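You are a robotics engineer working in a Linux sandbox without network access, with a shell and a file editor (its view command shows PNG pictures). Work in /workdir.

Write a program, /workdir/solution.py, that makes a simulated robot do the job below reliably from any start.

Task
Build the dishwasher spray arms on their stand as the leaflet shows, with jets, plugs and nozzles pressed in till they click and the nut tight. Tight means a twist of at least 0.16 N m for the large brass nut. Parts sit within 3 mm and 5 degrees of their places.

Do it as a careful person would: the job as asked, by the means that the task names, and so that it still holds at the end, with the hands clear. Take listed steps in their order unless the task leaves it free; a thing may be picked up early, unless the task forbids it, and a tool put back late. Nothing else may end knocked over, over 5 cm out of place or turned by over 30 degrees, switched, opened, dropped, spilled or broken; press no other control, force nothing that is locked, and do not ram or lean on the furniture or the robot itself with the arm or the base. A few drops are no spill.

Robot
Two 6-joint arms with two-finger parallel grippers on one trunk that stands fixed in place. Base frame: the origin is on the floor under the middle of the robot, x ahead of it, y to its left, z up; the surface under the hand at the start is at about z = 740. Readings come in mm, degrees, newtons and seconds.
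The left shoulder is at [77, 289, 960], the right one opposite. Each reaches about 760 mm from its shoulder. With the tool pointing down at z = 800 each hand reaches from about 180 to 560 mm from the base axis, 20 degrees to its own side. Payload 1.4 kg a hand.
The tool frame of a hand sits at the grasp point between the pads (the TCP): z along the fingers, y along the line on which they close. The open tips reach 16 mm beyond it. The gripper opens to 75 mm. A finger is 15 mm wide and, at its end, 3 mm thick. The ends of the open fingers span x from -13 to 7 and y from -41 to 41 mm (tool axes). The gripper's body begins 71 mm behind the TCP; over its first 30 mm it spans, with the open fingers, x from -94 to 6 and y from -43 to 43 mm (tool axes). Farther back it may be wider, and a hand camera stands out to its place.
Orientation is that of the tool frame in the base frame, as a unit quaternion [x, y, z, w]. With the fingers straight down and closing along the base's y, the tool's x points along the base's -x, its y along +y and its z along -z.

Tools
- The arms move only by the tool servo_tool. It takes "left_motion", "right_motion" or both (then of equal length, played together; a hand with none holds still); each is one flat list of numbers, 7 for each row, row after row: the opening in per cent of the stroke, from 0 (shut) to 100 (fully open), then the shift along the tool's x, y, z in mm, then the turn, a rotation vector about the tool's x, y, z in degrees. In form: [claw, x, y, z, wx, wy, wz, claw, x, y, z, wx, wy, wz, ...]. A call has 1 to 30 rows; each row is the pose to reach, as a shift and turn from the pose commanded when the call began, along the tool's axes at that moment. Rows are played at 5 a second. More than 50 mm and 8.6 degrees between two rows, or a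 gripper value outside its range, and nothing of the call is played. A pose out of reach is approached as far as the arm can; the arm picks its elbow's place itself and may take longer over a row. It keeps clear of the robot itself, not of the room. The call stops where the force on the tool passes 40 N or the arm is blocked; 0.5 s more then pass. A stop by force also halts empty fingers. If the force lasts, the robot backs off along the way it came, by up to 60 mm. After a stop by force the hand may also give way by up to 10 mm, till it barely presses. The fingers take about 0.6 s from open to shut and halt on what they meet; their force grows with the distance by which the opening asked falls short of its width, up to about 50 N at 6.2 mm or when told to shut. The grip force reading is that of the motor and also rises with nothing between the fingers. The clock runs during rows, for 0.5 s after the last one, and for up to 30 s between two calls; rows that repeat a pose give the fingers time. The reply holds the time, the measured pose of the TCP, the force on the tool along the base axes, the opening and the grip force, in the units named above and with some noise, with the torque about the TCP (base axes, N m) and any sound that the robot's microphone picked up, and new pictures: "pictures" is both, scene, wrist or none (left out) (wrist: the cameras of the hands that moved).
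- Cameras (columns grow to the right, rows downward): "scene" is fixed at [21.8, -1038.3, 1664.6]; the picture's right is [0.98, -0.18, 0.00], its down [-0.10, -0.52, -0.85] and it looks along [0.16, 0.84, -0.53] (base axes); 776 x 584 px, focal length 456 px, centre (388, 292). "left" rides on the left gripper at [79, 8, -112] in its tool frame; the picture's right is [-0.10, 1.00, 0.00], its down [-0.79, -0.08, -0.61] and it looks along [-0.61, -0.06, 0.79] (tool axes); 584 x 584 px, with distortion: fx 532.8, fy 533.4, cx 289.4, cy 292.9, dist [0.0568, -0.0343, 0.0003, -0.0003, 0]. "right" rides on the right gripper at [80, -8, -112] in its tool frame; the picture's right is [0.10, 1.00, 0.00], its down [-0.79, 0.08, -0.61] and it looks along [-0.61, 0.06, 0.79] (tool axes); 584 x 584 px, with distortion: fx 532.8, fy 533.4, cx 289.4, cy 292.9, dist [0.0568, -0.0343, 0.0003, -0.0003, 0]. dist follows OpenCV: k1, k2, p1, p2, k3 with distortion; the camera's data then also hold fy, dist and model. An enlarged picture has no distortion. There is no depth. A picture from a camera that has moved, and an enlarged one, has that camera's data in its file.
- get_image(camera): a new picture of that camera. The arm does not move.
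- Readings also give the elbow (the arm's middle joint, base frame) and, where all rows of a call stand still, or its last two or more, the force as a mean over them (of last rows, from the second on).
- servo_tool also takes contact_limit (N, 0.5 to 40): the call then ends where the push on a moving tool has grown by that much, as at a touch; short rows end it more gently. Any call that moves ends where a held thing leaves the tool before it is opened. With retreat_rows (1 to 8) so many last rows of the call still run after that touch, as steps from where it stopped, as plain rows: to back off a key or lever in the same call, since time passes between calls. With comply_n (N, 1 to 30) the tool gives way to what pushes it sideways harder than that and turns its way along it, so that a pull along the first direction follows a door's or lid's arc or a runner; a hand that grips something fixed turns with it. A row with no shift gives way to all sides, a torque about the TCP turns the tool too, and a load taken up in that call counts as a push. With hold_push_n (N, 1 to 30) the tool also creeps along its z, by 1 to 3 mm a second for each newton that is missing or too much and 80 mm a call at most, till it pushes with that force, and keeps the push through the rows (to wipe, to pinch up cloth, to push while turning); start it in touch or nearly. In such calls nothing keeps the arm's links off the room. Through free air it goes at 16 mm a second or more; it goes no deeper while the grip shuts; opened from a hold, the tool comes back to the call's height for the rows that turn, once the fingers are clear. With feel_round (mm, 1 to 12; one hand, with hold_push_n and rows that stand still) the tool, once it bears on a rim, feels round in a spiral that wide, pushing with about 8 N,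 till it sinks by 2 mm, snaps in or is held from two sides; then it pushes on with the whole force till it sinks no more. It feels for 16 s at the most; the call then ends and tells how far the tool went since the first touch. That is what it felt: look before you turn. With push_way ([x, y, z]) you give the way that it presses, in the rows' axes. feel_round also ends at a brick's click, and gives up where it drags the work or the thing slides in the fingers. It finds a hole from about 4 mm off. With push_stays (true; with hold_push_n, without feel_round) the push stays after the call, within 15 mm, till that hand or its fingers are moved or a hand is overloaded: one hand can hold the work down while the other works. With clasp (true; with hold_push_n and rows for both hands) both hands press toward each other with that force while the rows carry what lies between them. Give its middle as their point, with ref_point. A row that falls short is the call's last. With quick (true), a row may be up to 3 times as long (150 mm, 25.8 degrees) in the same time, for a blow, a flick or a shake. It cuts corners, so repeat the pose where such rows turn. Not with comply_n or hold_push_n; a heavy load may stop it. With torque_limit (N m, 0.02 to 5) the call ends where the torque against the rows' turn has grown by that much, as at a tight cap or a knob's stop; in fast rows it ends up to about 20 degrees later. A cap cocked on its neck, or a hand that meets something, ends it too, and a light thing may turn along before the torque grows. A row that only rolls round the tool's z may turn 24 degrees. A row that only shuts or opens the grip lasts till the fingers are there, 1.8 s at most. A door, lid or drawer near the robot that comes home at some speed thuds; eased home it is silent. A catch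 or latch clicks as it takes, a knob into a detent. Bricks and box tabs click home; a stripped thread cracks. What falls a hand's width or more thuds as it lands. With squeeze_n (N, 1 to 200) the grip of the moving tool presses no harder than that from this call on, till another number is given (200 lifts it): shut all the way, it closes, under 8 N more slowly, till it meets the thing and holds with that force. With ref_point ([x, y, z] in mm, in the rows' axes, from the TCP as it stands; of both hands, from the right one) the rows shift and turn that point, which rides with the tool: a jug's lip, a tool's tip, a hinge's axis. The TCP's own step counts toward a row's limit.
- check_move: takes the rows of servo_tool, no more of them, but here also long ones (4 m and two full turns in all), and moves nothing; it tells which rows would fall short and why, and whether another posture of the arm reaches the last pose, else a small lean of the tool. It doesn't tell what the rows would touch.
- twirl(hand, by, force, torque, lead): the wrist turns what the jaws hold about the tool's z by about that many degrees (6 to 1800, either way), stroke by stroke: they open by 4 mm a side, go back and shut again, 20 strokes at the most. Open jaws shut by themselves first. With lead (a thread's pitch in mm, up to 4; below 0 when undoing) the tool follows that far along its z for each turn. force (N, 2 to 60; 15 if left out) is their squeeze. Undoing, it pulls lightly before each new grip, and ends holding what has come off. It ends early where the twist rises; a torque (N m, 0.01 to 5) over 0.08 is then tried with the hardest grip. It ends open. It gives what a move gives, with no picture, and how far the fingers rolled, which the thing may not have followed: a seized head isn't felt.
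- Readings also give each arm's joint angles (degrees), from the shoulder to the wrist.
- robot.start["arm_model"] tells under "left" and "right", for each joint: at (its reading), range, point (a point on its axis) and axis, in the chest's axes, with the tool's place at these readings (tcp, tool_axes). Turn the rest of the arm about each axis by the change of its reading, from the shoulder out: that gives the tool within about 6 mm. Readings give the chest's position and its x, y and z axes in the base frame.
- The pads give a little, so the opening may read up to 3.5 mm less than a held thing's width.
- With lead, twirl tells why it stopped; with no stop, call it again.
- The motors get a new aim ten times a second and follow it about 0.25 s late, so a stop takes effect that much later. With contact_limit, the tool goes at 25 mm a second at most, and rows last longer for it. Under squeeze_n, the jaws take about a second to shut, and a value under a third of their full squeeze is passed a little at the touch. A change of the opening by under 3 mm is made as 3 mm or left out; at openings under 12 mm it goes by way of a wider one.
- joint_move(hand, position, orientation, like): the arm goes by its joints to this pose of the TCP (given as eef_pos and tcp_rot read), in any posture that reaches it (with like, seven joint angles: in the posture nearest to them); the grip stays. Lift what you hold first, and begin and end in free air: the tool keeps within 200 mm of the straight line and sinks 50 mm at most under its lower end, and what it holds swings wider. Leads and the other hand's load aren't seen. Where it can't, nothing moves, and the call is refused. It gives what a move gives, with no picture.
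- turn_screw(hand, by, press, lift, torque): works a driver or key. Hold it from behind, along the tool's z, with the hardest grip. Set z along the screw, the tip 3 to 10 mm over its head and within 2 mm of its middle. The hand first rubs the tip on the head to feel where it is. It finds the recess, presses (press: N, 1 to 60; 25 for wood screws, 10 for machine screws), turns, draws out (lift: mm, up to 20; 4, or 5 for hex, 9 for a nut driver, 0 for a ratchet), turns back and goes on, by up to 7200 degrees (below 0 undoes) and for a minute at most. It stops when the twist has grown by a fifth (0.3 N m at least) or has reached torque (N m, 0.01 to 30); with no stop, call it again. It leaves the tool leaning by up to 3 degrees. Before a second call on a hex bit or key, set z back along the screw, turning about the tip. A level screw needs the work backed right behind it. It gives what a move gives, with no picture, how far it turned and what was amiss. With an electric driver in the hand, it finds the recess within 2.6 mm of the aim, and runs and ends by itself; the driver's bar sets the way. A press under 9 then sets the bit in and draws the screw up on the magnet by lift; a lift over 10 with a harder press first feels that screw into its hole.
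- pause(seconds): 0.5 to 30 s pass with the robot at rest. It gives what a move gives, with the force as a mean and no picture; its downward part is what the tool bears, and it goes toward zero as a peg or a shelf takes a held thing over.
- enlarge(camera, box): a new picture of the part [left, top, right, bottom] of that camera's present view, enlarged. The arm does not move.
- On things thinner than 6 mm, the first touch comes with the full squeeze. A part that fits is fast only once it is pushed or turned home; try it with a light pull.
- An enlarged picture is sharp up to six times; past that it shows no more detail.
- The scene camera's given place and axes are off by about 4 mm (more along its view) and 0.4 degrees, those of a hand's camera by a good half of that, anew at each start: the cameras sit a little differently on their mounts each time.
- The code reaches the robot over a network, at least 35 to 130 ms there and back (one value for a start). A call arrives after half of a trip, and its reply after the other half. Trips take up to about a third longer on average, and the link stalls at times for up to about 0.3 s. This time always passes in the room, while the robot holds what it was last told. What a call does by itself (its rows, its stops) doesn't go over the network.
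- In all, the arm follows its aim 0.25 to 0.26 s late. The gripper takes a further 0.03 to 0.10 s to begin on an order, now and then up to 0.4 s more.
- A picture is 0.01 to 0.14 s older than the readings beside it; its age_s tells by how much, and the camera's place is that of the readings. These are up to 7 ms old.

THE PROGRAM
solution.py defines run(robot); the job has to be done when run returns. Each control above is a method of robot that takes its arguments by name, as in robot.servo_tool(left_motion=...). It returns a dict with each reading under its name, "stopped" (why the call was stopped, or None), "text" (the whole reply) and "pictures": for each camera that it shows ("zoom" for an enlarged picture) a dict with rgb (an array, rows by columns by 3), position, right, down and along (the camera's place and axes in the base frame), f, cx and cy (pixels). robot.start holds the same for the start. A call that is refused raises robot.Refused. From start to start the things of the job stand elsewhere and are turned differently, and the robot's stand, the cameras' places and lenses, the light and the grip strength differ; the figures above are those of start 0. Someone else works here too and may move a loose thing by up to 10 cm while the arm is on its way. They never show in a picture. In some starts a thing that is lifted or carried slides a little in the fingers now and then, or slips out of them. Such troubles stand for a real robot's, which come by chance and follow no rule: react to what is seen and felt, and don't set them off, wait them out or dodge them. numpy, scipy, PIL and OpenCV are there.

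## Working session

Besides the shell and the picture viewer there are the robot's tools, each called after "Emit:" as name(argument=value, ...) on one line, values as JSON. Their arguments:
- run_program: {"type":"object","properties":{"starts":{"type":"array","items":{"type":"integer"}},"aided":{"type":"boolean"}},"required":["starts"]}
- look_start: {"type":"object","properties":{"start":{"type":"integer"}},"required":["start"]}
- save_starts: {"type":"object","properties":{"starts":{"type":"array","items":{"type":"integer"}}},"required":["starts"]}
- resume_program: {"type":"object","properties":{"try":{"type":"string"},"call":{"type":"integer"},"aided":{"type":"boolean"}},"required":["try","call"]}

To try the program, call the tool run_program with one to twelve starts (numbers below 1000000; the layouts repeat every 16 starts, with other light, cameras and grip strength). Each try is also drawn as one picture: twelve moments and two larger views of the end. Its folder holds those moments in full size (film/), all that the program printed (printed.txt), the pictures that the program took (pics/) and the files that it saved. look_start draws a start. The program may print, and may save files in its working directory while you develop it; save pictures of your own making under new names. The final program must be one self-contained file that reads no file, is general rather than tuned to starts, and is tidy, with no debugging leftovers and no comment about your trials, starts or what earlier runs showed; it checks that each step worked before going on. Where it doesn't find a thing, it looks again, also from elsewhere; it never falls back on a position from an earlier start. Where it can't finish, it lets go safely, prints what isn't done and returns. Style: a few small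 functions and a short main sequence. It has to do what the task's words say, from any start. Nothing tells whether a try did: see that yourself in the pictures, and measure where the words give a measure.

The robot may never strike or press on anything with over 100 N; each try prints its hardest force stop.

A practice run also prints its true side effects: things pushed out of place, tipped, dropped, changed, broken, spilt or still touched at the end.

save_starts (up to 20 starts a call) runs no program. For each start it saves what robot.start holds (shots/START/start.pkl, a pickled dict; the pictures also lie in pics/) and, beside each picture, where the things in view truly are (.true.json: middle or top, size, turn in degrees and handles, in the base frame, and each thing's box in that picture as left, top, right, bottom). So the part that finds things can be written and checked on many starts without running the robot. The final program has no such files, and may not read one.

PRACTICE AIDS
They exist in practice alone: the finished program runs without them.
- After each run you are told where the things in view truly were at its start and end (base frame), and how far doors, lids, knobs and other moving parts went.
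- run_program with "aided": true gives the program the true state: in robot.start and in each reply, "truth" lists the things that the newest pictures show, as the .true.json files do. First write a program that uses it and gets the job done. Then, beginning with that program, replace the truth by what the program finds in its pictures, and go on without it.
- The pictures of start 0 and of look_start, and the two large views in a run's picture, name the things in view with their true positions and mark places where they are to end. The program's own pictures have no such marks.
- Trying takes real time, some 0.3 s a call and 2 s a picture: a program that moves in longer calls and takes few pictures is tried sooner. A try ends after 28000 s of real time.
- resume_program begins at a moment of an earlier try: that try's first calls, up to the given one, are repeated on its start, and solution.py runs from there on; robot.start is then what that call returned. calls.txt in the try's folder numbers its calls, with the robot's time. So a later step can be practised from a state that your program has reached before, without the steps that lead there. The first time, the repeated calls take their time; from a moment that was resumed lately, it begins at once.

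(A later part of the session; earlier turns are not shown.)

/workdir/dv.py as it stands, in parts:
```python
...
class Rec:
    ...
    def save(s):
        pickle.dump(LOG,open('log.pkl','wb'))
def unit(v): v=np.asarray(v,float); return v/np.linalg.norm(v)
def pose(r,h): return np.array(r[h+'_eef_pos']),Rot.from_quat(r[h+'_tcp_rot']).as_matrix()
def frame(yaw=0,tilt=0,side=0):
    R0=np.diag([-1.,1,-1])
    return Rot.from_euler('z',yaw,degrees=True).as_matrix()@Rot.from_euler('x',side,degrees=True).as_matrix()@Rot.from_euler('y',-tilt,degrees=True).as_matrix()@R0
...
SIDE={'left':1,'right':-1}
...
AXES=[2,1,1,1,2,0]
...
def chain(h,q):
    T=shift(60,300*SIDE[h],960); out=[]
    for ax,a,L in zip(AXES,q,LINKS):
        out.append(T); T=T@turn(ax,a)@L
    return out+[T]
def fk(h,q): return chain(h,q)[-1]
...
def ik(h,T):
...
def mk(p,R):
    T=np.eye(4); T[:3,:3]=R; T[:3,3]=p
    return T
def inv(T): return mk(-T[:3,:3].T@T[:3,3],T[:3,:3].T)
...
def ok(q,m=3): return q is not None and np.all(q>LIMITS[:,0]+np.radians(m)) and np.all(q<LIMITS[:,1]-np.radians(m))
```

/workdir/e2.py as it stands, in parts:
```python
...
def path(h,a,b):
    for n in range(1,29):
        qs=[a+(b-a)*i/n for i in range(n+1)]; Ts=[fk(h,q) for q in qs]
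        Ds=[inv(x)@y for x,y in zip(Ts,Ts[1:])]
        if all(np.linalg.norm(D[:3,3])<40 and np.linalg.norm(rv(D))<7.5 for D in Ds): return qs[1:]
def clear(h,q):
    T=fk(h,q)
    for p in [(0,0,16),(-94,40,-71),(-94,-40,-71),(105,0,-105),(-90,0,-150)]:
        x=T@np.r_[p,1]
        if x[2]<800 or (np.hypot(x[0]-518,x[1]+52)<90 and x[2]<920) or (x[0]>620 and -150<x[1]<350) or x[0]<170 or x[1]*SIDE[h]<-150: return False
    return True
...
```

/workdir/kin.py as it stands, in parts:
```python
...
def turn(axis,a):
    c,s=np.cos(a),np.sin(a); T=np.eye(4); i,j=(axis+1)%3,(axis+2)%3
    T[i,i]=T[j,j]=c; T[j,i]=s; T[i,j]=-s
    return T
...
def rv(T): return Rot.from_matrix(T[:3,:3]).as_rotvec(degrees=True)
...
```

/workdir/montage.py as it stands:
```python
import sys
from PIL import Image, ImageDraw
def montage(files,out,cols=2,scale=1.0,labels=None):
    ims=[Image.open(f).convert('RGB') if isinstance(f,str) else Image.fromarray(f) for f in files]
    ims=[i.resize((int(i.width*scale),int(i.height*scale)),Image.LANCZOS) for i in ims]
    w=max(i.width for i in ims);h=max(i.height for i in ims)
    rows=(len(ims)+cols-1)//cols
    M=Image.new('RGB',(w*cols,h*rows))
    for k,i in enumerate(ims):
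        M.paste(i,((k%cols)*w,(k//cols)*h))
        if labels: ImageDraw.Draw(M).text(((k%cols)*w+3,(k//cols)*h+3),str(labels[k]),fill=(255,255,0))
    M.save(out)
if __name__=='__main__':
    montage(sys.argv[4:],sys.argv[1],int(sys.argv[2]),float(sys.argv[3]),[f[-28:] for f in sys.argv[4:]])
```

```bash
cd /workdir; ls -laR runs/005_start15 | head -30; tail -3 runs/005_start15/calls.txt; cat > t.py <<'EOF'
exec(open('dv.py').read()); exec(open('e2.py').read())
import collections
st=pickle.load(open('shots/15/start.pkl','rb')); rng=np.random.default_rng(1)
for h in SIDE:
    cur=ik(h,mk(*pose(st,h))); n=0; why=collections.Counter(); t0=time.time()
    print(h,clear(h,cur))
    while n<36 and time.time()-t0<20:
        tg={'left':[[450,290,760],[360,40,770],[720,90,850]],'right':[[520,-290,760],[360,-40,770],[720,30,850]]}[h][n%3]
        R=frame(rng.uniform(-110,110) ,rng.uniform(-35,55),rng.uniform(-35,35))
        d=R@unit([-0.5,0,0.86]); c=np.array(tg)-d*rng.uniform(240,380)
        if n%3==2 and d[0]<0.6: continue
        q=ik(h,mk(c-R@[79,0,-112],R))
        if not ok(q,5) or q[2]<-1: why['ik']+=1; continue
        qs=path(h,cur,q)
        if qs is None or not all(clear(h,x) for x in qs): why['clear']+=1; continue
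        n+=1; cur=q
    print(n,why)
EOF
timeout 100 python t.py
```

```text
runs/005_start15:
total 32
drwxr-xr-x 4 agent agent  4096 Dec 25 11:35 .
drwxr-xr-x 7 agent agent  4096 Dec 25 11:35 ..
drwxr-xr-x 2 agent agent 12288 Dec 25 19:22 .link
drwxr-xr-x 2 agent agent  4096 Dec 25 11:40 pics
-rw-r--r-- 1 agent agent     0 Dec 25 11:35 printed.txt
-rw-r--r-- 1 agent agent  5633 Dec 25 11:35 solution.py

runs/005_start15/.link:
total 1108
drwxr-xr-x 2 agent agent 12288 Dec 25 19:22 .
drwxr-xr-x 4 agent agent  4096 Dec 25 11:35 ..
-rw-r--r-- 1 agent agent  3065 Jan  1  1970 answer0
-rw-r--r-- 1 agent agent   166 Jan  1  1970 answer1
-rw-r--r-- 1 agent agent  1857 Jan  1  1970 answer10
-rw-r--r-- 1 agent agent  1869 Jan  1  1970 answer100
-rw-r--r-- 1 agent agent  1853 Jan  1  1970 answer101
-rw-r--r-- 1 agent agent  1861 Jan  1  1970 answer102
-rw-r--r-- 1 agent agent  1857 Jan  1  1970 answer103
-rw-r--r-- 1 agent agent  1878 Jan  1  1970 answer104
-rw-r--r-- 1 agent agent  1892 Jan  1  1970 answer105
-rw-r--r-- 1 agent agent  1886 Jan  1  1970 answer106
-rw-r--r-- 1 agent agent  1892 Jan  1  1970 answer107
-rw-r--r-- 1 agent agent  1867 Jan  1  1970 answer108
-rw-r--r-- 1 agent agent  1855 Jan  1  1970 answer109
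-rw-r--r-- 1 agent agent  1863 Jan  1  1970 answer11
-rw-r--r-- 1 agent agent  1859 Jan  1  1970 answer110
-rw-r--r-- 1 agent agent  1859 Jan  1  1970 answer111
-rw-r--r-- 1 agent agent  1863 Jan  1  1970 answer112
left False
36 Counter({'ik': 53, 'clear': 25})
right False
6 Counter({'ik': 848, 'clear': 825})tail: cannot open 'runs/005_start15/calls.txt' for reading: No such file or directory
```

```bash
cd /workdir; for r in runs/005_start15 runs/005_start31; do ls $r/pics/*.png | wc -l; stat -c '%y' $r $r/pics $r/solution.py; done; ls runs/005_start15/pics/*.png | xargs -n1 basename | tr '\n' ' '; R=runs/005_start15/pics; python montage.py v/a.png 6 0.42 $(ls $R/*_left.png | head -24); ps aux | grep -c solution
```

```text
59
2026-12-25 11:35:53.278442734 +0000
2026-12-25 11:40:23.945947241 +0000
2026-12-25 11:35:52.693483387 +0000
59
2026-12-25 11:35:53.722442734 +0000
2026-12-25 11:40:22.912658039 +0000
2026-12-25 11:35:53.123261563 +0000
000_left.png 000_right.png 000_scene.png 001_zoom.png 002_zoom.png 003_zoom.png 004_zoom.png 005_left.png 006_left.png 008_left.png 017_left.png 018_left.png 019_left.png 021_left.png 030_left.png 031_left.png 032_left.png 034_left.png 043_left.png 044_left.png 046_left.png 047_left.png 056_left.png 057_left.png 059_left.png 060_left.png 069_left.png 070_left.png 072_left.png 073_left.png 082_left.png 083_left.png 085_left.png 086_left.png 095_left.png 096_left.png 097_left.png 099_left.png 107_left.png 108_left.png 110_left.png 111_left.png 119_left.png 120_left.png 122_left.png 123_left.png 131_left.png 132_left.png 133_left.png 135_left.png 143_left.png 144_left.png 145_left.png 146_left.png 154_left.png 156_right.png 158_right.png 159_right.png 167_right.png 1
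```

View /workdir/v/a.png

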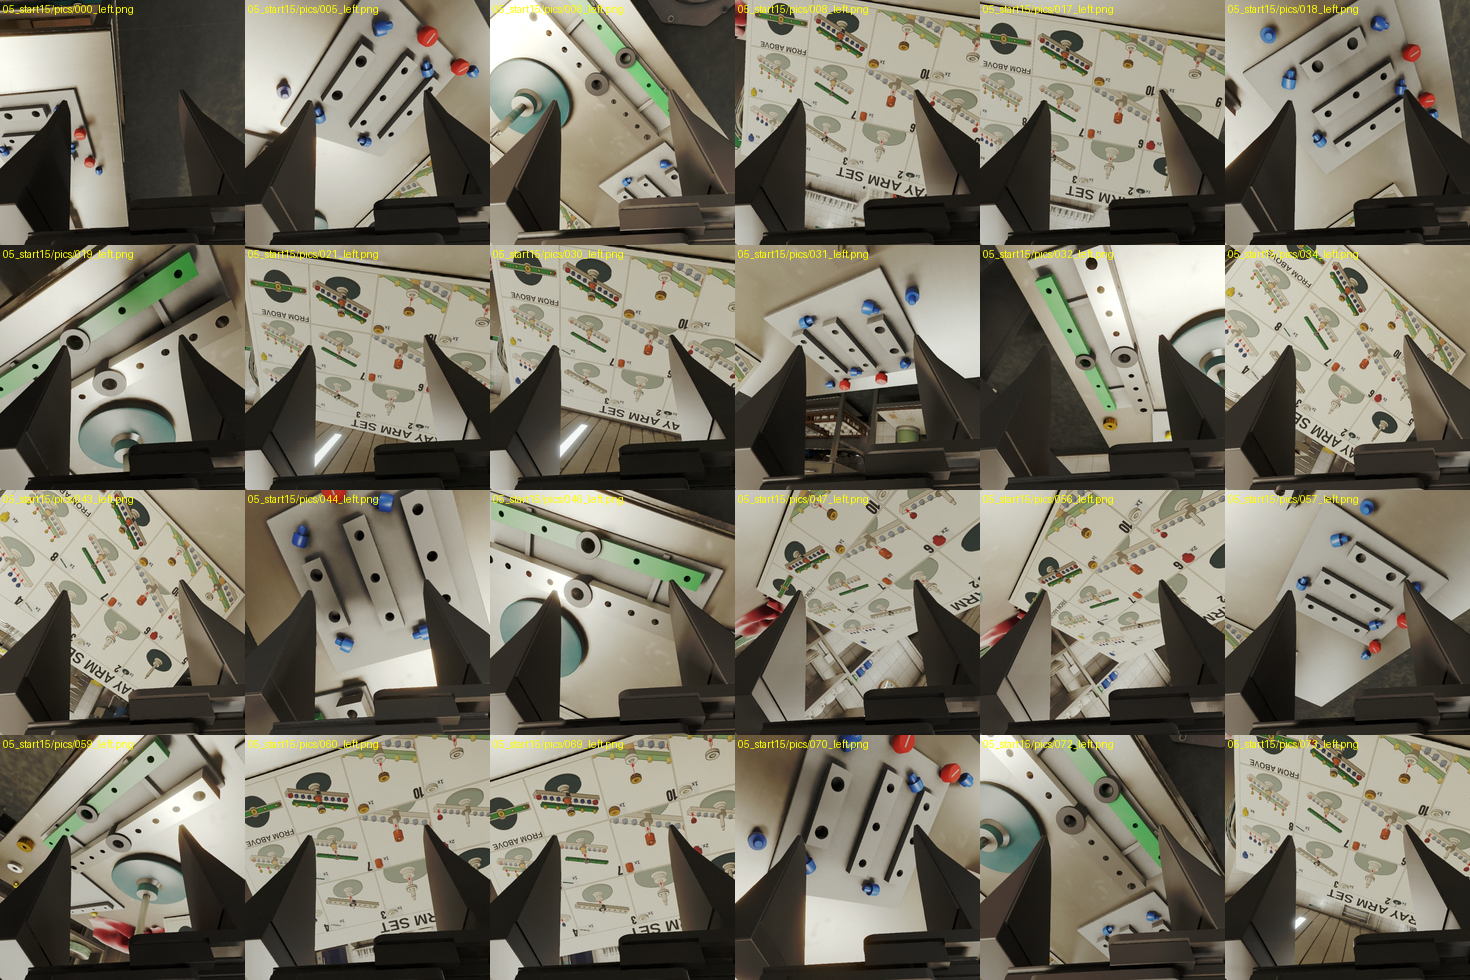

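```bash
cd /workdir; cat > ba1.py <<'EOF'
from dv import *
import json,glob,sys
from PIL import Image
def load(f):
    p=json.load(open(f[:-4]+'.json')); p={k:(np.array(v) if isinstance(v,list) else v) for k,v in p.items()}
    p['rgb']=np.array(Image.open(f).convert('RGB')); p['name']=f; return p
def camT(p):
    R=np.array([p['right'],p['down'],p['along']]).T; u,_,v=np.linalg.svd(R); return mk(p['position'],u@v)
def norm(p,uv):
    K=np.array([[p['f'],0,p['cx']],[0,p.get('fy',p['f']),p['cy']],[0,0,1.]])
    return cv2.undistortPoints(np.asarray(uv,float).reshape(-1,1,2)+.5,K,np.array(p.get('dist',np.zeros(5)),float)).reshape(-1,2)
def onplane(T,n,z):
    d=np.c_[n,np.ones(len(n))]@T[:3,:3].T; return T[:3,3]+d*((z-T[2,3])/d[:,2])[:,None]
def prj(T,X):
    c=(X-T[:3,3])@T[:3,:3]; return c[:,:2]/c[:,2:]
def holes(p):
    g=cv2.GaussianBlur(p['rgb'].max(2).astype(np.float32),(0,0),0.8)
    bg=cv2.morphologyEx(g,cv2.MORPH_CLOSE,cv2.getStructuringElement(cv2.MORPH_ELLIPSE,(41,41)))
    m=(g<0.55*bg).astype(np.uint8); out=[]
    for c in cv2.findContours(m,cv2.RETR_EXTERNAL,cv2.CHAIN_APPROX_NONE)[0]:
        if len(c)<16 or len(c)>130: continue
        (x,y),(a,b),_=cv2.fitEllipse(c)
        if abs(cv2.contourArea(c)/(np.pi*a*b/4)-1)<.04 and a/b>.4 and cv2.contourArea(c)/cv2.contourArea(cv2.convexHull(c))>.92: out.append((x,y))
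    return np.array(out).reshape(-1,2)
if __name__=='__main__':
  for run in ['005_start15','005_start31']:
    d='runs/'+run+'/pics/'
    Z=[load(d+f'00{i}_zoom.png') for i in (1,2,3,4)]
    X=np.vstack([onplane(camT(Z[1]),norm(Z[1],holes(Z[1])),760),onplane(camT(Z[2]),norm(Z[2],holes(Z[2])),770)])
    print(X.round(1).tolist())
    sift=cv2.SIFT_create(); k0,d0=sift.detectAndCompute(Z[0]['rgb'],None)
    n0=norm(Z[0],[k.pt for k in k0])
    obs=[]
    for f in sorted(glob.glob(d+'*_left.png'))[1:]:
        p=load(f); T=camT(p)
        k,ds=sift.detectAndCompute(p['rgb'],None)
        m=[a for a,b in cv2.BFMatcher().knnMatch(ds,d0,k=2) if a.distance<.75*b.distance]
        o=dict(T=T,name=f[-12:],leaf=None,hole=None)
        if len(m)>25:
            a=norm(p,[k[x.queryIdx].pt for x in m]); b=n0[[x.trainIdx for x in m]]
            H,inl=cv2.findHomography(b,a,cv2.RANSAC,1.2/533); inl=inl.ravel()>0
            if inl.sum()>40: o['leaf']=(b[inl][:60],a[inl][:60]) if 0 else (b[inl][::max(1,inl.sum()//30)],a[inl][::max(1,inl.sum()//30)])
        hh=holes(p)
        if o['leaf'] is None and len(hh)>=3:
            a=norm(p,hh); b=prj(T,X); best=(0,)
            for i in range(len(a)):
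                for j in range(len(b)):
                    s=a[i]-b[j]
                    if np.linalg.norm(s)>.12: continue
                    D=np.linalg.norm(a[:,None]-b[None]-s,axis=2); sc=np.maximum(0,1-(D.min(1)/.035)**2).sum()
                    if sc>best[0]: best=(sc,D.argmin(1),D.min(1)<.035,s)
            if best[0]>2.5: o['hole']=(best[1][best[2]],a[best[2]])
        if o['leaf'] is not None or o['hole'] is not None: obs.append(o)
    print(len(obs),[len(o['leaf'][0]) if o['leaf'] else -len(o['hole'][0]) for o in obs])
    pickle.dump((X,camT(Z[0]),obs),open(run+'_obs.pkl','wb'))
EOF
timeout 300 python ba1.py
cat > ba2.py <<'EOF'
from ba1 import *
L=pickle.load(open('runs/004_start15/log.pkl','rb'))
M0=inv(mk(*pose(L[0][2],'left')))@camT(L[0][2]['pictures']['left'])
def ex(v): return mk(v[:3],Rot.from_rotvec(v[3:],degrees=True).as_matrix())
def grav(q):
    C=chain('left',q); pts=[(C[2][:3,3]*.5+C[1][:3,3]*.5,1.2,2),(C[2][:3,3]*.5+C[3][:3,3]*.5,1.0,3),(C[4][:3,3],.45,4),((C[6]@[-44,0,-130,1])[:3],.4,5),((C[6]@[-30,0,-90,1])[:3],.7,6)]
    return np.array([sum(np.cross((p-C[j][:3,3])/1000,[0,0,-9.81*m])@C[j][:3,AXES[j]] for p,m,n in pts if j<n) for j in range(6)])
for run in ['005_start15','005_start31']:
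    X0,S,obs=pickle.load(open(run+'_obs.pkl','rb'))
    for o in obs: o['q']=ik('left',o['T']@inv(M0)); o['g']=grav(o['q'])
    def scene(v):
        X=X0+v[3:].reshape(-1,3); return X,v[:3]
    def res1(o,T,X,pl):
        if o['hole'] is not None: return (prj(T,X[o['hole'][0]])-o['hole'][1]).ravel()*533
        d=np.c_[o['leaf'][0],np.ones(len(o['leaf'][0]))]@S[:3,:3].T
        n=Rot.from_euler('yz',[20+pl[0],pl[1]],degrees=True).apply([1,0,0]); P=S[:3,3]+d*((np.array([700+pl[2],0,800])-S[:3,3])@n/(d@n))[:,None]
        return (prj(T,P)-o['leaf'][1]).ravel()*533*.5
    def cam(o,v,mode):
        q=o['q']+np.radians(v[:6])
        if mode>0: q=q+np.radians(v[18:24])*o['g']
        if mode>1: q=q+np.radians(v[24:30])*np.tanh(o['g']/.05)
        return ex(v[12:18])@fk('left',q)@M0@ex(v[6:12])
    for mode in range(3):
        def f(v):
            X,pl=scene(v[30:]); return np.concatenate([res1(o,cam(o,v,mode),X,pl) for o in obs]+[v[:6]/3,v[6:9]/3,v[9:12]/1,v[12:15]/.01,v[15:18]/.001,v[18:30]/3,v[33:]/4])
        r=least_squares(f,np.zeros(33+X0.size),loss='soft_l1',max_nfev=30); v=r.x
        X,pl=scene(v[30:]); e=[np.sqrt(np.mean(res1(o,cam(o,v,mode),X,pl)**2)) for o in obs]
        print(run,mode,'rms',np.median(e).round(2),np.percentile(e,90).round(2),'off',v[:6],'mount',v[6:12],'k',v[18:24],'b',v[24:30],'pl',pl,'dX',np.median(X-X0,0))
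    for o in obs:
        if o['leaf'] is not None or len(o['hole'][0])>5:
            rr=least_squares(lambda w:res1(o,fk('left',o['q']+np.radians(w))@M0@ex(v[6:12]),X,pl),v[:6])
            print(o['name'],np.degrees(o['q']).round(),'dq',rr.x,'rms',np.sqrt(np.mean(rr.fun**2)).round(2),'g',o['g'][1:].round(1))
    break
EOF
timeout 500 python ba2.py
```

```text
[[329.0, 117.9, 760.0], [403.2, 305.5, 760.0], [406.0, 255.6, 760.0], [462.1, 329.0, 760.0], [464.6, 284.1, 760.0], [467.1, 239.1, 760.0], [522.2, 332.5, 760.0], [524.7, 287.4, 760.0], [527.2, 242.5, 760.0], [324.7, 116.2, 770.0], [327.2, 56.6, 770.0], [332.1, -62.7, 770.0], [334.5, -122.5, 770.0], [331.4, -3.0, 770.0], [391.2, 105.7, 770.0], [392.5, 73.7, 770.0], [393.8, 41.7, 770.0], [397.2, -42.6, 770.0], [398.5, -74.7, 770.0], [399.9, -106.7, 770.0], [397.6, -0.5, 770.0], [553.7, -227.0, 770.0]]Traceback (most recent call last):
  File "/workdir/ba1.py", line 43, in <module>
    hh=holes(p)
  File "/workdir/ba1.py", line 23, in holes
    if abs(cv2.contourArea(c)/(np.pi*a*b/4)-1)<.04 and a/b>.4 and cv2.contourArea(c)/cv2.contourArea(cv2.convexHull(c))>.92: out.append((x,y))
           ~~~~~~~~~~~~~~~~~~^^~~~~~~~~~~~~
ZeroDivisionError: float division by zero
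Traceback (most recent call last):
  File "/workdir/ba2.py", line 9, in <module>
    X0,S,obs=pickle.load(open(run+'_obs.pkl','rb'))
                         ~~~~^^^^^^^^^^^^^^^^^^^^^
FileNotFoundError: [Errno 2] No such file or directory: '005_start15_obs.pkl'
```

```bash
cd /workdir; python - <<'EOF'
s=open('ba1.py').read()
s=s.replace("if abs(cv2.contourArea(c)/(np","if cv2.contourArea(c)>10 and a>2 and abs(cv2.contourArea(c)/(np")
s=s.replace("    print(X.round(1).tolist())","    X=np.array([x for x in X if not(x[2]==760 and x[1]<150) and abs(x[1])>15])")
open('ba1.py','w').write(s)
EOF
timeout 300 python ba1.py; timeout 250 python ba2.py
```

```text
47 [-7, -6, 35, 32, -7, -6, 35, 36, -5, -6, 31, 32, -7, -9, 40, 41, -7, -5, 33, 31, -7, -6, 35, 33, -7, -6, 32, 32, -6, 37, 42, -6, -5, 31, 34, -7, -7, 32, 32, -8, -5, 33, 35, -8, -9, 36, 31]
36 [-7, 34, 32, -3, -6, 37, 36, -7, 31, 34, -3, -8, -3, -3, 31, 32, -3, -8, 33, 34, -6, 32, 36, -4, 41, 52, 34, 41, -3, 42, -5, 34, 37, -4, 37, 31]
005_start15 0 rms 4.16 7.56 off [-0.21 -0.78  0.24 -0.86 -0.56 -0.05] mount [-0.02 -0.03 -0.42 -0.11 -0.15 -0.14] k [ 0.  0.  0. -0.  0.  0.] b [ 0. -0. -0.  0.  0.  0.] pl [ 2.33 -0.54  0.47] dX [-0.02 -0.01  0.02]
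005_start15 1 rms 4.46 7.91 off [-0.28 -0.45 -0.14 -0.74 -0.41 -0.  ] mount [-0.01 -0.03 -0.21  0.   -0.15 -0.09] k [-0.   -0.05  0.03  0.31  0.05 -0.02] b [-0. -0. -0.  0. -0.  0.] pl [ 1.42 -0.33  0.3 ] dX [-0.01 -0.01  0.01]
005_start15 2 rms 3.74 6.66 off [-0.23 -0.66  0.02 -1.26 -0.57 -0.06] mount [-0.01 -0.11 -0.41  0.08 -0.1  -0.16] k [ 0.   -0.01  0.14  0.28  0.19 -0.03] b [-0.   -0.66  0.02 -0.01  0.07 -0.4 ] pl [ 2.77 -0.58  0.56] dX [-0.02 -0.03  0.02]
005_left.png [-14.   6.  33.  39.  18.  31.] dq [ 0.23 -1.49  1.08 -1.45 -1.21 -0.73] rms 0.07 g [ 5.7  4.9  0.3 -0.2 -0. ]
006_left.png [-41.  25. -20.  81.  -9. -95.] dq [-0.3  -3.06  3.46 -3.4  -0.23 -1.11] rms 0.84 g [8.6 5.1 0.1 0.2 0. ]
008_left.png [-20.  26.  -6.  32.   1. -27.] dq [ -2.28  -8.84  20.39 -19.98   2.78  -0.36] rms 1.01 g [9.7 6.1 1.  0.  0. ]
017_left.png [-20.  28.  -5.  32.   3. -27.] dq [ -3.36  -8.31  19.04 -18.35   5.11  -2.54] rms 1.07 g [9.8 6.  1.  0.  0. ]
018_left.png [-20.  37. -12.  77.  23.  -4.] dq [ 0.22 -1.41  1.57 -2.51 -1.25 -1.2 ] rms 0.07 g [ 9.4  4.5 -0.5 -0.2 -0. ]
019_left.png [-41.  34.  -2.  61.   1. -14.] dq [ 0.33  2.14 -4.41  3.37 -1.23 -1.28] rms 1.04 g [ 9.2  4.6 -0.2  0.  -0. ]
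021_left.png [-24.  23.  26. -10.   8. -24.] dq [ -1.75   1.7   13.49 -24.76   2.13   1.62] rms 0.81 g [ 8.7  5.5  1.3 -0.   0. ]
030_left.png [-24.  21.  26. -10.   8. -25.] dq [ -1.67   1.21  15.18 -26.53   1.75   2.08] rms 0.99 g [ 8.6  5.6  1.4 -0.   0. ]
032_left.png [-30.  35. -18.  78.  -7.  73.] dq [  3.69  12.49 -19.81  12.39  -4.12   2.67] rms 0.63 g [ 9.6  4.9 -0.2 -0.   0. ]
034_left.png [-25.  47. -56.  72.   4. -64.] dq [ -1.3  -12.33  22.43 -14.28   0.61  -0.86] rms 0.74 g [11.5  5.5  0.8  0.   0. ]
043_left.png [-25.  49. -59.  70.   5. -67.] dq [ -1.18 -12.43  22.32 -13.91   0.68  -0.84] rms 0.75 g [11.6  5.5  0.9  0.   0. ]
044_left.png [-18.  44. -11.  69.  23.  87.] dq [ 0.21 -1.05  1.13 -2.41 -1.09 -0.86] rms 0.21 g [10.1  4.4 -0.4 -0.3  0. ]
046_left.png [-28.  20.  14.  53. -18. -49.] dq [ 0.11  1.54 -4.05  3.14 -0.6  -1.63] rms 1.07 g [7.6 4.8 0.  0.3 0. ]
047_left.png [-10.  24.  24. -15. -12.  46.] dq [ -1.16  -1.04  15.26 -23.95   1.49  -0.04] rms 0.75 g [ 9.   5.7  1.5  0.  -0.1]
056_left.png [-10.  24.  26. -16. -10.  46.] dq [ -1.25   0.31  15.3  -25.89   1.98  -0.34] rms 0.66 g [ 8.8  5.5  1.4  0.  -0.1]
057_left.png [ -6.   9.  18.  57.  -2. -45.] dq [-0.23 -1.29  0.72 -1.39 -1.1  -0.98] rms 0.1 g [6.3 5.1 0.1 0.1 0. ]
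060_left.png [-28.  39. -24.  43.  20. -11.] dq [ -3.06  -9.58  23.14 -21.34   4.92  -1.56] rms 0.87 g [11.1  5.9  0.8 -0.2 -0. ]
069_left.png [-28.  41. -24.  41.  20. -12.] dq [ -2.29  -9.47  23.48 -22.52   3.72  -0.25] rms 0.97 g [11.3  5.9  0.9 -0.2 -0. ]
070_left.png [-26.  28.  18.  45.  34.  30.] dq [-0.08 -1.03  1.   -1.65 -1.07 -1.13] rms 0.08 g [ 8.   4.2 -0.1 -0.4 -0. ]
072_left.png [-41.  15.  12.  54.  -5. -97.] dq [ 1.22 -1.92  2.01 -2.44 -2.02  0.78] rms 0.54 g [7.3 5.2 0.3 0.1 0. ]
073_left.png [-23.  21.  20.  -3.   5. -30.] dq [ -2.19  -1.93  15.52 -22.72   2.58   0.97] rms 1.0 g [ 8.8  5.9  1.4 -0.   0. ]
082_left.png [-22.  23.  21.  -3.   5. -28.] dq [ -0.71  -0.27  15.41 -25.1    0.76   2.24] rms 1.04 g [ 8.8  5.7  1.3 -0.   0. ]
083_left.png [  -4.   29.    1.   59.    1. -109.] dq [ 0.18 -0.55  0.02 -1.29 -1.22 -0.65] rms 0.13 g [8.8 4.9 0.1 0.1 0. ]
085_left.png [-28.  31.   1.  59. -18.   3.] dq [ 1.45  3.96 -7.06  5.8  -2.07 -0.34] rms 1.33 g [ 8.9  4.7 -0.1  0.2  0. ]
086_left.png [-26.  34.  -9.  26.  13. -45.] dq [ -2.6   -6.71  17.3  -17.97   3.42  -0.36] rms 1.23 g [10.7  6.1  1.1 -0.1  0. ]
095_left.png [-26.  36. -10.  23.  14. -46.] dq [ -1.98  -6.24  16.89 -18.25   2.71   0.47] rms 1.28 g [10.9  6.1  1.1 -0.1  0. ]
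096_left.png [ 31. -10.  45.  35. -23.  96.] dq [ 1.46 -0.91  0.19 -0.61 -2.02  0.29] rms 0.11 g [ 3.9  5.4  0.6  0.2 -0. ]
099_left.png [-15.  30.  12.  -4.  -6.  32.] dq [ -1.58  -3.05  16.49 -23.35   2.17   0.07] rms 0.56 g [ 9.9  5.9  1.4  0.  -0. ]
107_left.png [-15.  31.  11.  -4.  -4.  31.] dq [ -1.35  -2.68  16.45 -23.67   2.1    0.36] rms 0.84 g [10.1  5.8  1.4  0.  -0. ]
108_left.png [ 21.  28.  13.  51. -34. -79.] dq [ 0.19 -0.79  0.03 -1.16 -1.13 -0.59] rms 0.05 g [ 8.3  4.5 -0.1  0.4  0. ]
111_left.png [-16.  26.  -0.  29.   0.  40.] dq [ -3.14  -9.29  22.42 -22.58   4.33  -2.36] rms 0.73 g [ 9.5  5.9  1.  -0.1 -0. ]
119_left.png [-16.  24.  -3.  27.   2.  39.] dq [ -2.54  -9.31  20.7  -20.1    3.37  -0.86] rms 1.02 g [ 9.5  6.2  1.1 -0.1 -0. ]
120_left.png [-20.  -3.  60.   5.  25.  30.] dq [ 0.18 -1.68  1.07 -1.01 -0.97 -0.78] rms 0.1 g [ 4.   4.4  0.7 -0.3 -0.1]
122_left.png [-53.  37.  -9.  68.  17. -73.] dq [ 1.53  0.76 -2.37  0.59 -3.27  1.29] rms 0.71 g [ 9.6  4.7 -0.2 -0.1 -0. ]
123_left.png [  1.  26.  19.   1. -30.  27.] dq [  0.63  -2.23  17.21 -25.68  -0.94  -1.62] rms 0.73 g [9.1 5.5 1.1 0.2 0. ]
131_left.png [  1.  24.  19.  -2. -31.  28.] dq [  0.74  -2.75  16.34 -23.75  -1.06  -1.05] rms 0.83 g [ 9.   5.7  1.2  0.2 -0. ]
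132_left.png [  1.  14.  29.  33.  -4. -26.] dq [ 0.17 -1.47  1.15 -1.64 -0.95 -1.09] rms 0.08 g [6.8 4.8 0.4 0.1 0. ]
135_left.png [-18.  35.   0.   4.  -3. -22.] dq [ -1.37  -4.51  16.34 -20.96   1.55   0.65] rms 1.2 g [10.7  6.1  1.3  0.   0. ]
143_left.png [-18.  36.   2.   4.  -1. -20.] dq [ -1.67  -3.89  15.72 -20.62   2.61   0.26] rms 1.01 g [10.7  5.8  1.3  0.   0. ]
144_left.png [-8. 28.  3. 59.  8. 35.] dq [ 0.32 -1.56  1.6  -2.4  -1.47 -0.63] rms 0.19 g [ 8.6  4.7 -0.1 -0.2 -0. ]
145_left.png [-31.  16.  25.  38. -14. -49.] dq [ 0.14  1.11 -3.4   3.04 -0.62 -1.74] rms 0.79 g [7.  4.8 0.3 0.2 0. ]
146_left.png [-30.  20.  29. -15.  15. -51.] dq [ -2.01   1.72  13.36 -24.41   2.15   2.54] rms 1.02 g [ 8.4  5.6  1.5 -0.1  0.1]
154_left.png [-29.  21.  31. -16.  16. -52.] dq [ -3.05   4.57  12.77 -27.28   4.97   1.23] rms 0.72 g [ 8.3  5.4  1.4 -0.1  0.1]
```

```bash
cd /workdir; cat > ba2.py <<'EOF'
from ba1 import *
L=pickle.load(open('runs/004_start15/log.pkl','rb'))
M0=inv(mk(*pose(L[0][2],'left')))@camT(L[0][2]['pictures']['left'])
def ex(v): return mk(v[:3],Rot.from_rotvec(v[3:],degrees=True).as_matrix())
def grav(q):
    C=chain('left',q); pts=[(C[2][:3,3]*.5+C[1][:3,3]*.5,1.2,2),(C[2][:3,3]*.5+C[3][:3,3]*.5,1.0,3),(C[4][:3,3],.45,4),((C[6]@[-44,0,-130,1])[:3],.4,5),((C[6]@[-30,0,-90,1])[:3],.7,6)]
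    return np.array([sum(np.cross((p-C[j][:3,3])/1000,[0,0,-9.81*m])@C[j][:3,AXES[j]] for p,m,n in pts if j<n) for j in range(6)])
def gn(f,v,it=8):
    for i in range(it):
        r=f(v); J=np.array([(f(v+1e-3*e)-r)/1e-3 for e in np.eye(len(v))]).T
        w=1/np.sqrt(1+(r/(2 if i>3 else 30))**2)
        v=v-np.linalg.lstsq(J*w[:,None],r*w,rcond=None)[0]
    return v
for run in sys.argv[1:]:
    X0,S,obs=pickle.load(open(run+'_obs.pkl','rb'))
    obs=[o for o in obs if o['leaf'] is not None or len(o['hole'][0])>3]
    for o in obs: o['q']=ik('left',o['T']@inv(M0)); o['g']=grav(o['q'])
    def scene(v):
        X=X0+v[9:].reshape(-1,3); return X,v[:9]
    def res1(o,T,X,pl):
        if o['hole'] is not None: return (prj(T,X[o['hole'][0]])-o['hole'][1]).ravel()*533
        S2=S@ex(pl[3:9])
        d=np.c_[o['leaf'][0],np.ones(len(o['leaf'][0]))]@S2[:3,:3].T
        n=turn(2,np.radians(pl[1]))[:3,:3]@turn(1,np.radians(20+pl[0]))[:3,0]; P=S2[:3,3]+d*((np.array([700+pl[2],0,800])-S2[:3,3])@n/(d@n))[:,None]
        return (prj(T,P)-o['leaf'][1]).ravel()*533*.5
    def cam(o,v,mode):
        q=o['q']+np.radians(v[:6])
        if mode>0: q=q+np.radians(v[18:24])*o['g']
        if mode>1: q=q+np.radians(v[24:30])*np.tanh(o['g']/.05)
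        return fk('left',q)@M
    v=np.zeros(39+X0.size)
    for mode in range(3):
        def f(v):
            global M
            M=M0@ex(v[6:12])
            X,pl=scene(v[30:]); return np.concatenate([res1(o,cam(o,v,mode),X,pl) for o in obs]+[v[:6]/3,v[6:9]/3,v[9:12]/1,v[12:18],v[18:30]/3,v[33:36]/4,v[36:39]/.4,v[39:]/4])
        v=gn(f,v); f(v)
        X,pl=scene(v[30:]); e=[np.sqrt(np.mean(res1(o,cam(o,v,mode),X,pl)**2)) for o in obs]
        print(run,mode,'rms',np.median(e).round(2),np.percentile(e,90).round(2),'off',v[:6],'mount',v[6:12],'\n k',v[18:24],'b',v[24:30],'pl',pl,'dX',np.median(X-X0,0))
    print(np.array(e))
    print(X.round(1).tolist())
    for o in obs:
        if o['leaf'] is not None and run=='005_start15':
            rr=least_squares(lambda w:res1(o,fk('left',o['q']+np.radians(w))@M,X,pl),v[:6])
            print(o['name'][:3],np.degrees(o['q']).round(),'dq',rr.x,'rms',np.sqrt(np.mean(rr.fun**2)).round(2),'g',o['g'][1:].round(1))
EOF
timeout 500 python ba2.py 005_start15 005_start31
```

```text
005_start15 0 rms 1.08 2.18 off [ 0.33  0.2   0.44 -1.9  -1.23 -1.37] mount [-0.66 -2.51  9.32 -0.25 -0.05 -0.03] 
 k [-0.  0.  0. -0.  0.  0.] b [-0.  0. -0.  0. -0. -0.] pl [ 10.22   0.33   8.45  -4.1  -16.05  39.3   -0.37   0.24  -0.87] dX [-2.29  0.46 -3.04]
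005_start15 1 rms 0.99 2.05 off [ 0.34 -0.14  0.42 -1.81 -1.23 -1.41] mount [-0.76 -1.77  9.51 -0.16 -0.04  0.  ] 
 k [ 0.    0.02  0.03  0.01 -0.01  0.64] b [ 0. -0. -0.  0. -0.  0.] pl [ 10.47   0.4    6.89  -4.23 -17.68  40.08  -0.55   0.19  -0.83] dX [-3.28  0.48 -2.05]
005_start15 2 rms 0.78 1.94 off [ 0.32  0.06  0.31 -2.18 -1.21 -1.54] mount [-0.88 -2.33  8.82 -0.21 -0.07 -0.  ] 
 k [-0.    0.01 -0.02 -0.04 -0.57 -0.82] b [0.   0.06 0.31 0.13 0.09 0.13] pl [ 10.18   0.28   8.94  -3.93 -15.17  37.63  -0.29   0.29  -0.97] dX [-0.99  0.37 -3.43]
[0.53 4.94 0.37 1.68 1.6  1.91 0.91 0.7  1.17 0.91 0.78 0.49 2.13 0.29 0.65 0.35 1.79 0.71 1.42 1.29 0.85 0.47 0.56 1.2  0.34 1.26 0.94 0.27 1.03 0.44 0.56 0.51 0.43 1.18 0.39 1.86 1.03 0.76 1.97
 2.29 4.99 0.68 0.6  0.78 0.44 0.53 1.86]
[[405.2, 304.2, 756.7], [408.3, 256.5, 756.7], [461.1, 327.4, 756.6], [464.1, 284.4, 756.3], [467.1, 241.5, 756.1], [518.1, 331.2, 756.4], [521.1, 288.4, 756.3], [524.3, 245.4, 756.1], [326.3, 110.1, 764.1], [328.9, 53.2, 764.7], [334.9, -61.5, 765.2], [337.8, -119.2, 765.0], [386.8, 100.0, 769.6], [388.3, 69.6, 769.8], [389.6, 39.2, 770.0], [393.8, -41.1, 770.5], [395.1, -71.2, 770.9], [396.5, -101.5, 771.2], [553.7, -227.0, 770.0]]
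008 [-20.  26.  -6.  32.   1. -27.] dq [ 0.35  0.37  0.13 -1.83 -1.31 -1.73] rms 0.15 g [9.7 6.1 1.  0.  0. ]
017 [-20.  28.  -5.  32.   3. -27.] dq [ 0.49  0.32  0.27 -1.91 -1.09 -1.67] rms 0.15 g [9.8 6.  1.  0.  0. ]
021 [-24.  23.  26. -10.   8. -24.] dq [ 0.19  0.58  0.03 -1.98 -1.14 -1.41] rms 0.16 g [ 8.7  5.5  1.3 -0.   0. ]
030 [-24.  21.  26. -10.   8. -25.] dq [ 0.14  0.45 -0.01 -1.69 -1.03 -1.5 ] rms 0.14 g [ 8.6  5.6  1.4 -0.   0. ]
034 [-25.  47. -56.  72.   4. -64.] dq [ 0.5  -0.11  1.22 -2.56 -1.64 -1.22] rms 0.13 g [11.5  5.5  0.8  0.   0. ]
043 [-25.  49. -59.  70.   5. -67.] dq [ 0.56  0.08  0.78 -2.25 -1.48 -1.38] rms 0.14 g [11.6  5.5  0.9  0.   0. ]
047 [-10.  24.  24. -15. -12.  46.] dq [ 0.08  0.22  0.67 -2.46 -0.85 -1.86] rms 0.18 g [ 9.   5.7  1.5  0.  -0.1]
056 [-10.  24.  26. -16. -10.  46.] dq [ 0.09  0.23  0.47 -2.18 -0.72 -1.8 ] rms 0.2 g [ 8.8  5.5  1.4  0.  -0.1]
060 [-28.  39. -24.  43.  20. -11.] dq [ 0.75  0.16  0.39 -1.86 -1.65 -1.27] rms 0.15 g [11.1  5.9  0.8 -0.2 -0. ]
069 [-28.  41. -24.  41.  20. -12.] dq [ 0.75  0.5  -0.53 -1.04 -1.72 -1.3 ] rms 0.16 g [11.3  5.9  0.9 -0.2 -0. ]
073 [-23.  21.  20.  -3.   5. -30.] dq [ 0.12  0.4   0.07 -1.77 -0.98 -1.76] rms 0.14 g [ 8.8  5.9  1.4 -0.   0. ]
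082 [-22.  23.  21.  -3.   5. -28.] dq [ 0.42  0.46  0.14 -1.91 -1.07 -1.54] rms 0.18 g [ 8.8  5.7  1.3 -0.   0. ]
086 [-26.  34.  -9.  26.  13. -45.] dq [ 0.24  0.13  0.43 -1.89 -1.35 -1.44] rms 0.15 g [10.7  6.1  1.1 -0.1  0. ]
095 [-26.  36. -10.  23.  14. -46.] dq [ 0.2   0.27  0.07 -1.44 -1.07 -1.72] rms 0.18 g [10.9  6.1  1.1 -0.1  0. ]
099 [-15.  30.  12.  -4.  -6.  32.] dq [ 0.37  0.1   0.84 -2.52 -1.32 -1.4 ] rms 0.17 g [ 9.9  5.9  1.4  0.  -0. ]
107 [-15.  31.  11.  -4.  -4.  31.] dq [ 0.35  0.13  0.69 -2.19 -1.14 -1.37] rms 0.18 g [10.1  5.8  1.4  0.  -0. ]
111 [-16.  26.  -0.  29.   0.  40.] dq [ 0.23  0.45  0.02 -1.74 -1.42 -1.57] rms 0.13 g [ 9.5  5.9  1.  -0.1 -0. ]
119 [-16.  24.  -3.  27.   2.  39.] dq [ 0.1   0.04  1.1  -2.7  -0.84 -1.88] rms 0.17 g [ 9.5  6.2  1.1 -0.1 -0. ]
123 [  1.  26.  19.   1. -30.  27.] dq [ 0.05  0.38  1.02 -3.5  -0.84 -2.35] rms 0.19 g [9.1 5.5 1.1 0.2 0. ]
131 [  1.  24.  19.  -2. -31.  28.] dq [ 0.19  0.23  1.45 -3.92 -0.62 -2.34] rms 0.2 g [ 9.   5.7  1.2  0.2 -0. ]
135 [-18.  35.   0.   4.  -3. -22.] dq [ 0.27 -0.25  1.33 -2.58 -1.19 -1.65] rms 0.21 g [10.7  6.1  1.3  0.   0. ]
143 [-18.  36.   2.   4.  -1. -20.] dq [ 0.2  -0.15  0.82 -1.95 -1.   -1.47] rms 0.18 g [10.7  5.8  1.3  0.   0. ]
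146 [-30.  20.  29. -15.  15. -51.] dq [ 0.24  0.64 -0.26 -1.65 -1.02 -1.35] rms 0.16 g [ 8.4  5.6  1.5 -0.1  0.1]
154 [-29.  21.  31. -16.  16. -52.] dq [ 0.39  0.73 -0.35 -1.64 -0.76 -1.61] rms 0.14 g [ 8.3  5.4  1.4 -0.1  0.1]
005_start31 0 rms 0.96 1.93 off [ 0.26  0.47  0.43 -1.97 -1.21 -0.54] mount [-1.48 -1.55 -2.3  -0.73 -0.08  0.26] 
 k [ 0. -0. -0. -0. -0.  0.] b [ 0.  0.  0. -0. -0. -0.] pl [ 9.8  -0.05  9.73 -2.31  0.39  4.85  0.1  -0.   -0.23] dX [-0.35 -1.18 -1.06]
005_start31 1 rms 0.91 1.95 off [ 0.47 -0.57  0.96 -2.15 -1.39 -0.42] mount [-1.7  -1.66 -0.12 -0.54 -0.07  0.36] 
 k [ 0.    0.05 -0.02  0.37 -0.16  1.61] b [0. 0. 0. 0. 0. 0.] pl [10.07  0.03  8.83 -1.78 -0.38  7.07  0.02 -0.17 -0.17] dX [-0.09 -1.59 -0.72]
005_start31 2 rms 0.87 1.93 off [ 0.11  0.24  0.25 -2.7  -1.07 -0.58] mount [-1.51 -0.62  1.81 -0.29 -0.09  0.29] 
 k [-0.    0.01 -0.03  0.4  -3.8  -3.92] b [0.   0.24 0.25 0.09 0.5  0.43] pl [ 9.96  0.01 13.03 -2.15 -1.41 12.01  0.12  0.03 -0.08] dX [ 1.94 -5.37 -2.31]
[0.97 1.12 2.03 4.55 1.12 0.83 2.39 1.31 0.36 1.83 0.93 0.93 0.83 0.88 1.19 0.73 0.67 0.23 0.12 1.02 0.42 0.86 0.54 0.63 1.91 0.69 0.34 0.59 0.72 1.81]
[[403.3, 309.5, 758.1], [461.3, 332.0, 758.2], [473.8, 301.1, 760.0], [520.6, 334.5, 757.7], [518.7, 294.2, 760.7], [328.2, 111.4, 759.5], [329.6, 51.1, 759.6], [332.5, -68.9, 761.7], [330.9, -123.6, 771.3], [391.0, 98.7, 765.2], [391.4, 66.5, 766.6], [392.2, 34.4, 767.0], [394.8, -48.6, 767.5], [395.3, -80.8, 767.8], [535.1, -317.1, 770.0]]
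```

```bash
cd /workdir; cat >> devbase.py <<'EOF'
import signal,os,re
def watchdog(sec):
    def boom(*a): raise TimeoutError('watchdog')
    try: signal.signal(signal.SIGALRM,boom); signal.alarm(sec)
    except Exception as e: print('no watchdog',e)
def startno():
    m=re.search(r'start(\d+)',os.getcwd()); return int(m.group(1)) if m else -1
EOF
cat >> kin.py <<'EOF'
def path(h,a,b,mm=40,deg=7.5):
    for n in range(1,80):
        qs=[a+(b-a)*i/n for i in range(n+1)]; Ts=[fk(h,q) for q in qs]
        Ds=[inv(x)@y for x,y in zip(Ts,Ts[1:])]
        if all(np.linalg.norm(D[:3,3])<mm and np.linalg.norm(rv(D))<deg for D in Ds): break
    return qs[1:]
def play(rb,cmd,Q,claw=100,**kw):
    n=max(len(v) for v in Q.values()); Q={h:list(v)+[v[-1]]*(n-len(v)) for h,v in Q.items()}
    for i in range(0,n,30):
        arg={}
        for h,qs in Q.items():
            T0=fk(h,cmd[h]); rows=[]
            for q in qs[i:i+30]:
                D=inv(T0)@fk(h,q); rows+=[claw,*D[:3,3],*rv(D)]
            arg[h+'_motion']=[float(x) for x in rows]; cmd[h]=np.array(qs[i:i+30][-1])
        o=rb.servo_tool(**arg,**kw); o['qc']={h:np.array(v[i:i+30]) for h,v in Q.items()}
    return o
EOF
cat devbase.py kin.py > dv.py
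cat > e3.py <<'EOF'
def axes(z,y):
    z=unit(z); y=unit(np.array(y)-z*(z@np.array(y))); return np.array([np.cross(y,z),y,z]).T
def zoomat(rb,cam,p,X,mm):
    d=np.array(X)-p['position']; z=d@p['along']; u=p['cx']+p['f']*d@p['right']/z; v=p['cy']+p['f']*d@p['down']/z; r=mm*p['f']/z
    return rb.enlarge(camera=cam,box=[int(u-r),int(v-r),int(u+r),int(v+r)])
SC=np.array([24,0,1492.])
def shape_poses():
    out=[]; p=np.array([420,60,1080.]); v=unit(p-SC)
    for z,y in [(np.cross(v,[1,0,0]),v),(np.cross(v,[1,0,0]),np.cross(np.cross(v,[1,0,0]),v))]:
        z=z*np.sign(-z[1])
        for s in (1,-1):
            q=ik('left',mk(p,axes(z,s*np.array(y))))
            if ok(q,1): out.append(q)
    return p,out
def run(robot):
    watchdog(420)
    print(os.getcwd())
    rb=Rec(robot); rng=np.random.default_rng(startno())
    cmd={h:ik(h,mk(*pose(robot.start,h))) for h in SIDE}
    try:
        if startno()==15:
            p,qs=shape_poses(); sc=robot.start['pictures']['scene']
            for q in qs:
                for claw in (100,0):
                    play(rb,cmd,{'left':path('left',cmd['left'],q)+[q]*5},claw)
                    zoomat(rb,'scene',sc,p,45)
                    if claw: zoomat(rb,'scene',sc,(fk('left',q)@[0,0,-70,1])[:3],140)
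            Q={h:ik(h,mk([420,250*SIDE[h],950],frame(0,30))) for h in SIDE}
            play(rb,cmd,{h:path(h,cmd[h],Q[h]) for h in SIDE},0)
            for claw in (0,21,48,100):
                play(rb,cmd,{h:[Q[h]]*6 for h in SIDE},claw,pictures='wrist')
                if claw<30: rb.enlarge(camera='left',box=[200,170,380,350])
        else:
            for k in range(5):
                Q={h:ik(h,mk([[350,560,450,330,600][k],250*SIDE[h],930],frame(rng.uniform(-30,30),[0,45,25,30,50][k]))) for h in SIDE}
                play(rb,cmd,{h:path(h,cmd[h],Q[h])+[Q[h]]*2 for h in SIDE})
                for i in range(22):
                    a=[3,1,.5,.5,2,.5][i%6]
                    tg={h:(Q[h] if a>1 else cmd[h])+a*np.radians([1,1,1,1.5,1.5,1.5])*rng.uniform(-1,1,6) for h in SIDE}
                    n=[1,4][i%2]
                    play(rb,cmd,{h:[cmd[h]+(tg[h]-cmd[h])*min(1,(j+1)/max(n,2*(a>1))) for j in range(n+3)] for h in SIDE})
    finally: rb.save()
EOF
cat dv.py e3.py > solution.py; python - <<'EOF'
exec(open('solution.py').read())
p,qs=shape_poses(); print(np.degrees(qs))
st=pickle.load(open('shots/15/start.pkl','rb'))
a=ik('left',mk(*pose(st,'left')))
for q in qs: print(min(fk('left',x)[2,3] for x in path('left',a,q))); a=q
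for k in range(5):
  for y in (-30,30): print(np.degrees(ik('left',mk([[350,560,450,330,600][k],250,930],frame(y,[0,45,25,30,50][k])))))
EOF
```

```text
[[-11.51  15.51   6.63  13.97 -75.85 -11.15]
 [-13.64   1.94  23.13   6.62 -74.08  74.26]
 [-10.29  18.58  16.34   4.28 -76.82 -97.98]]
954.2974619518743
1069.001439481066
1050.069559587409
[-12.38  14.86   9.15  65.99   0.    17.62]
[ -4.88  13.44  10.93  65.62   0.   -34.88]
[ -0.91  25.24   3.3   20.31 -20.11  21.47]
[-12.37  28.24  -2.04  27.34  28.46 -32.82]
[ -5.47  15.08   9.52  42.41 -10.11  22.47]
[-10.16  16.78   6.97  46.64  15.82 -37.41]
[ -6.78 -15.05  41.07  36.03 -11.37  20.38]
[-17.43 -11.18  37.31  42.53  21.61 -43.31]
[ -0.06  31.24  -2.87  15.71 -22.48  20.32]
[-12.36  34.4   -8.82  23.05  31.08 -30.38]
```

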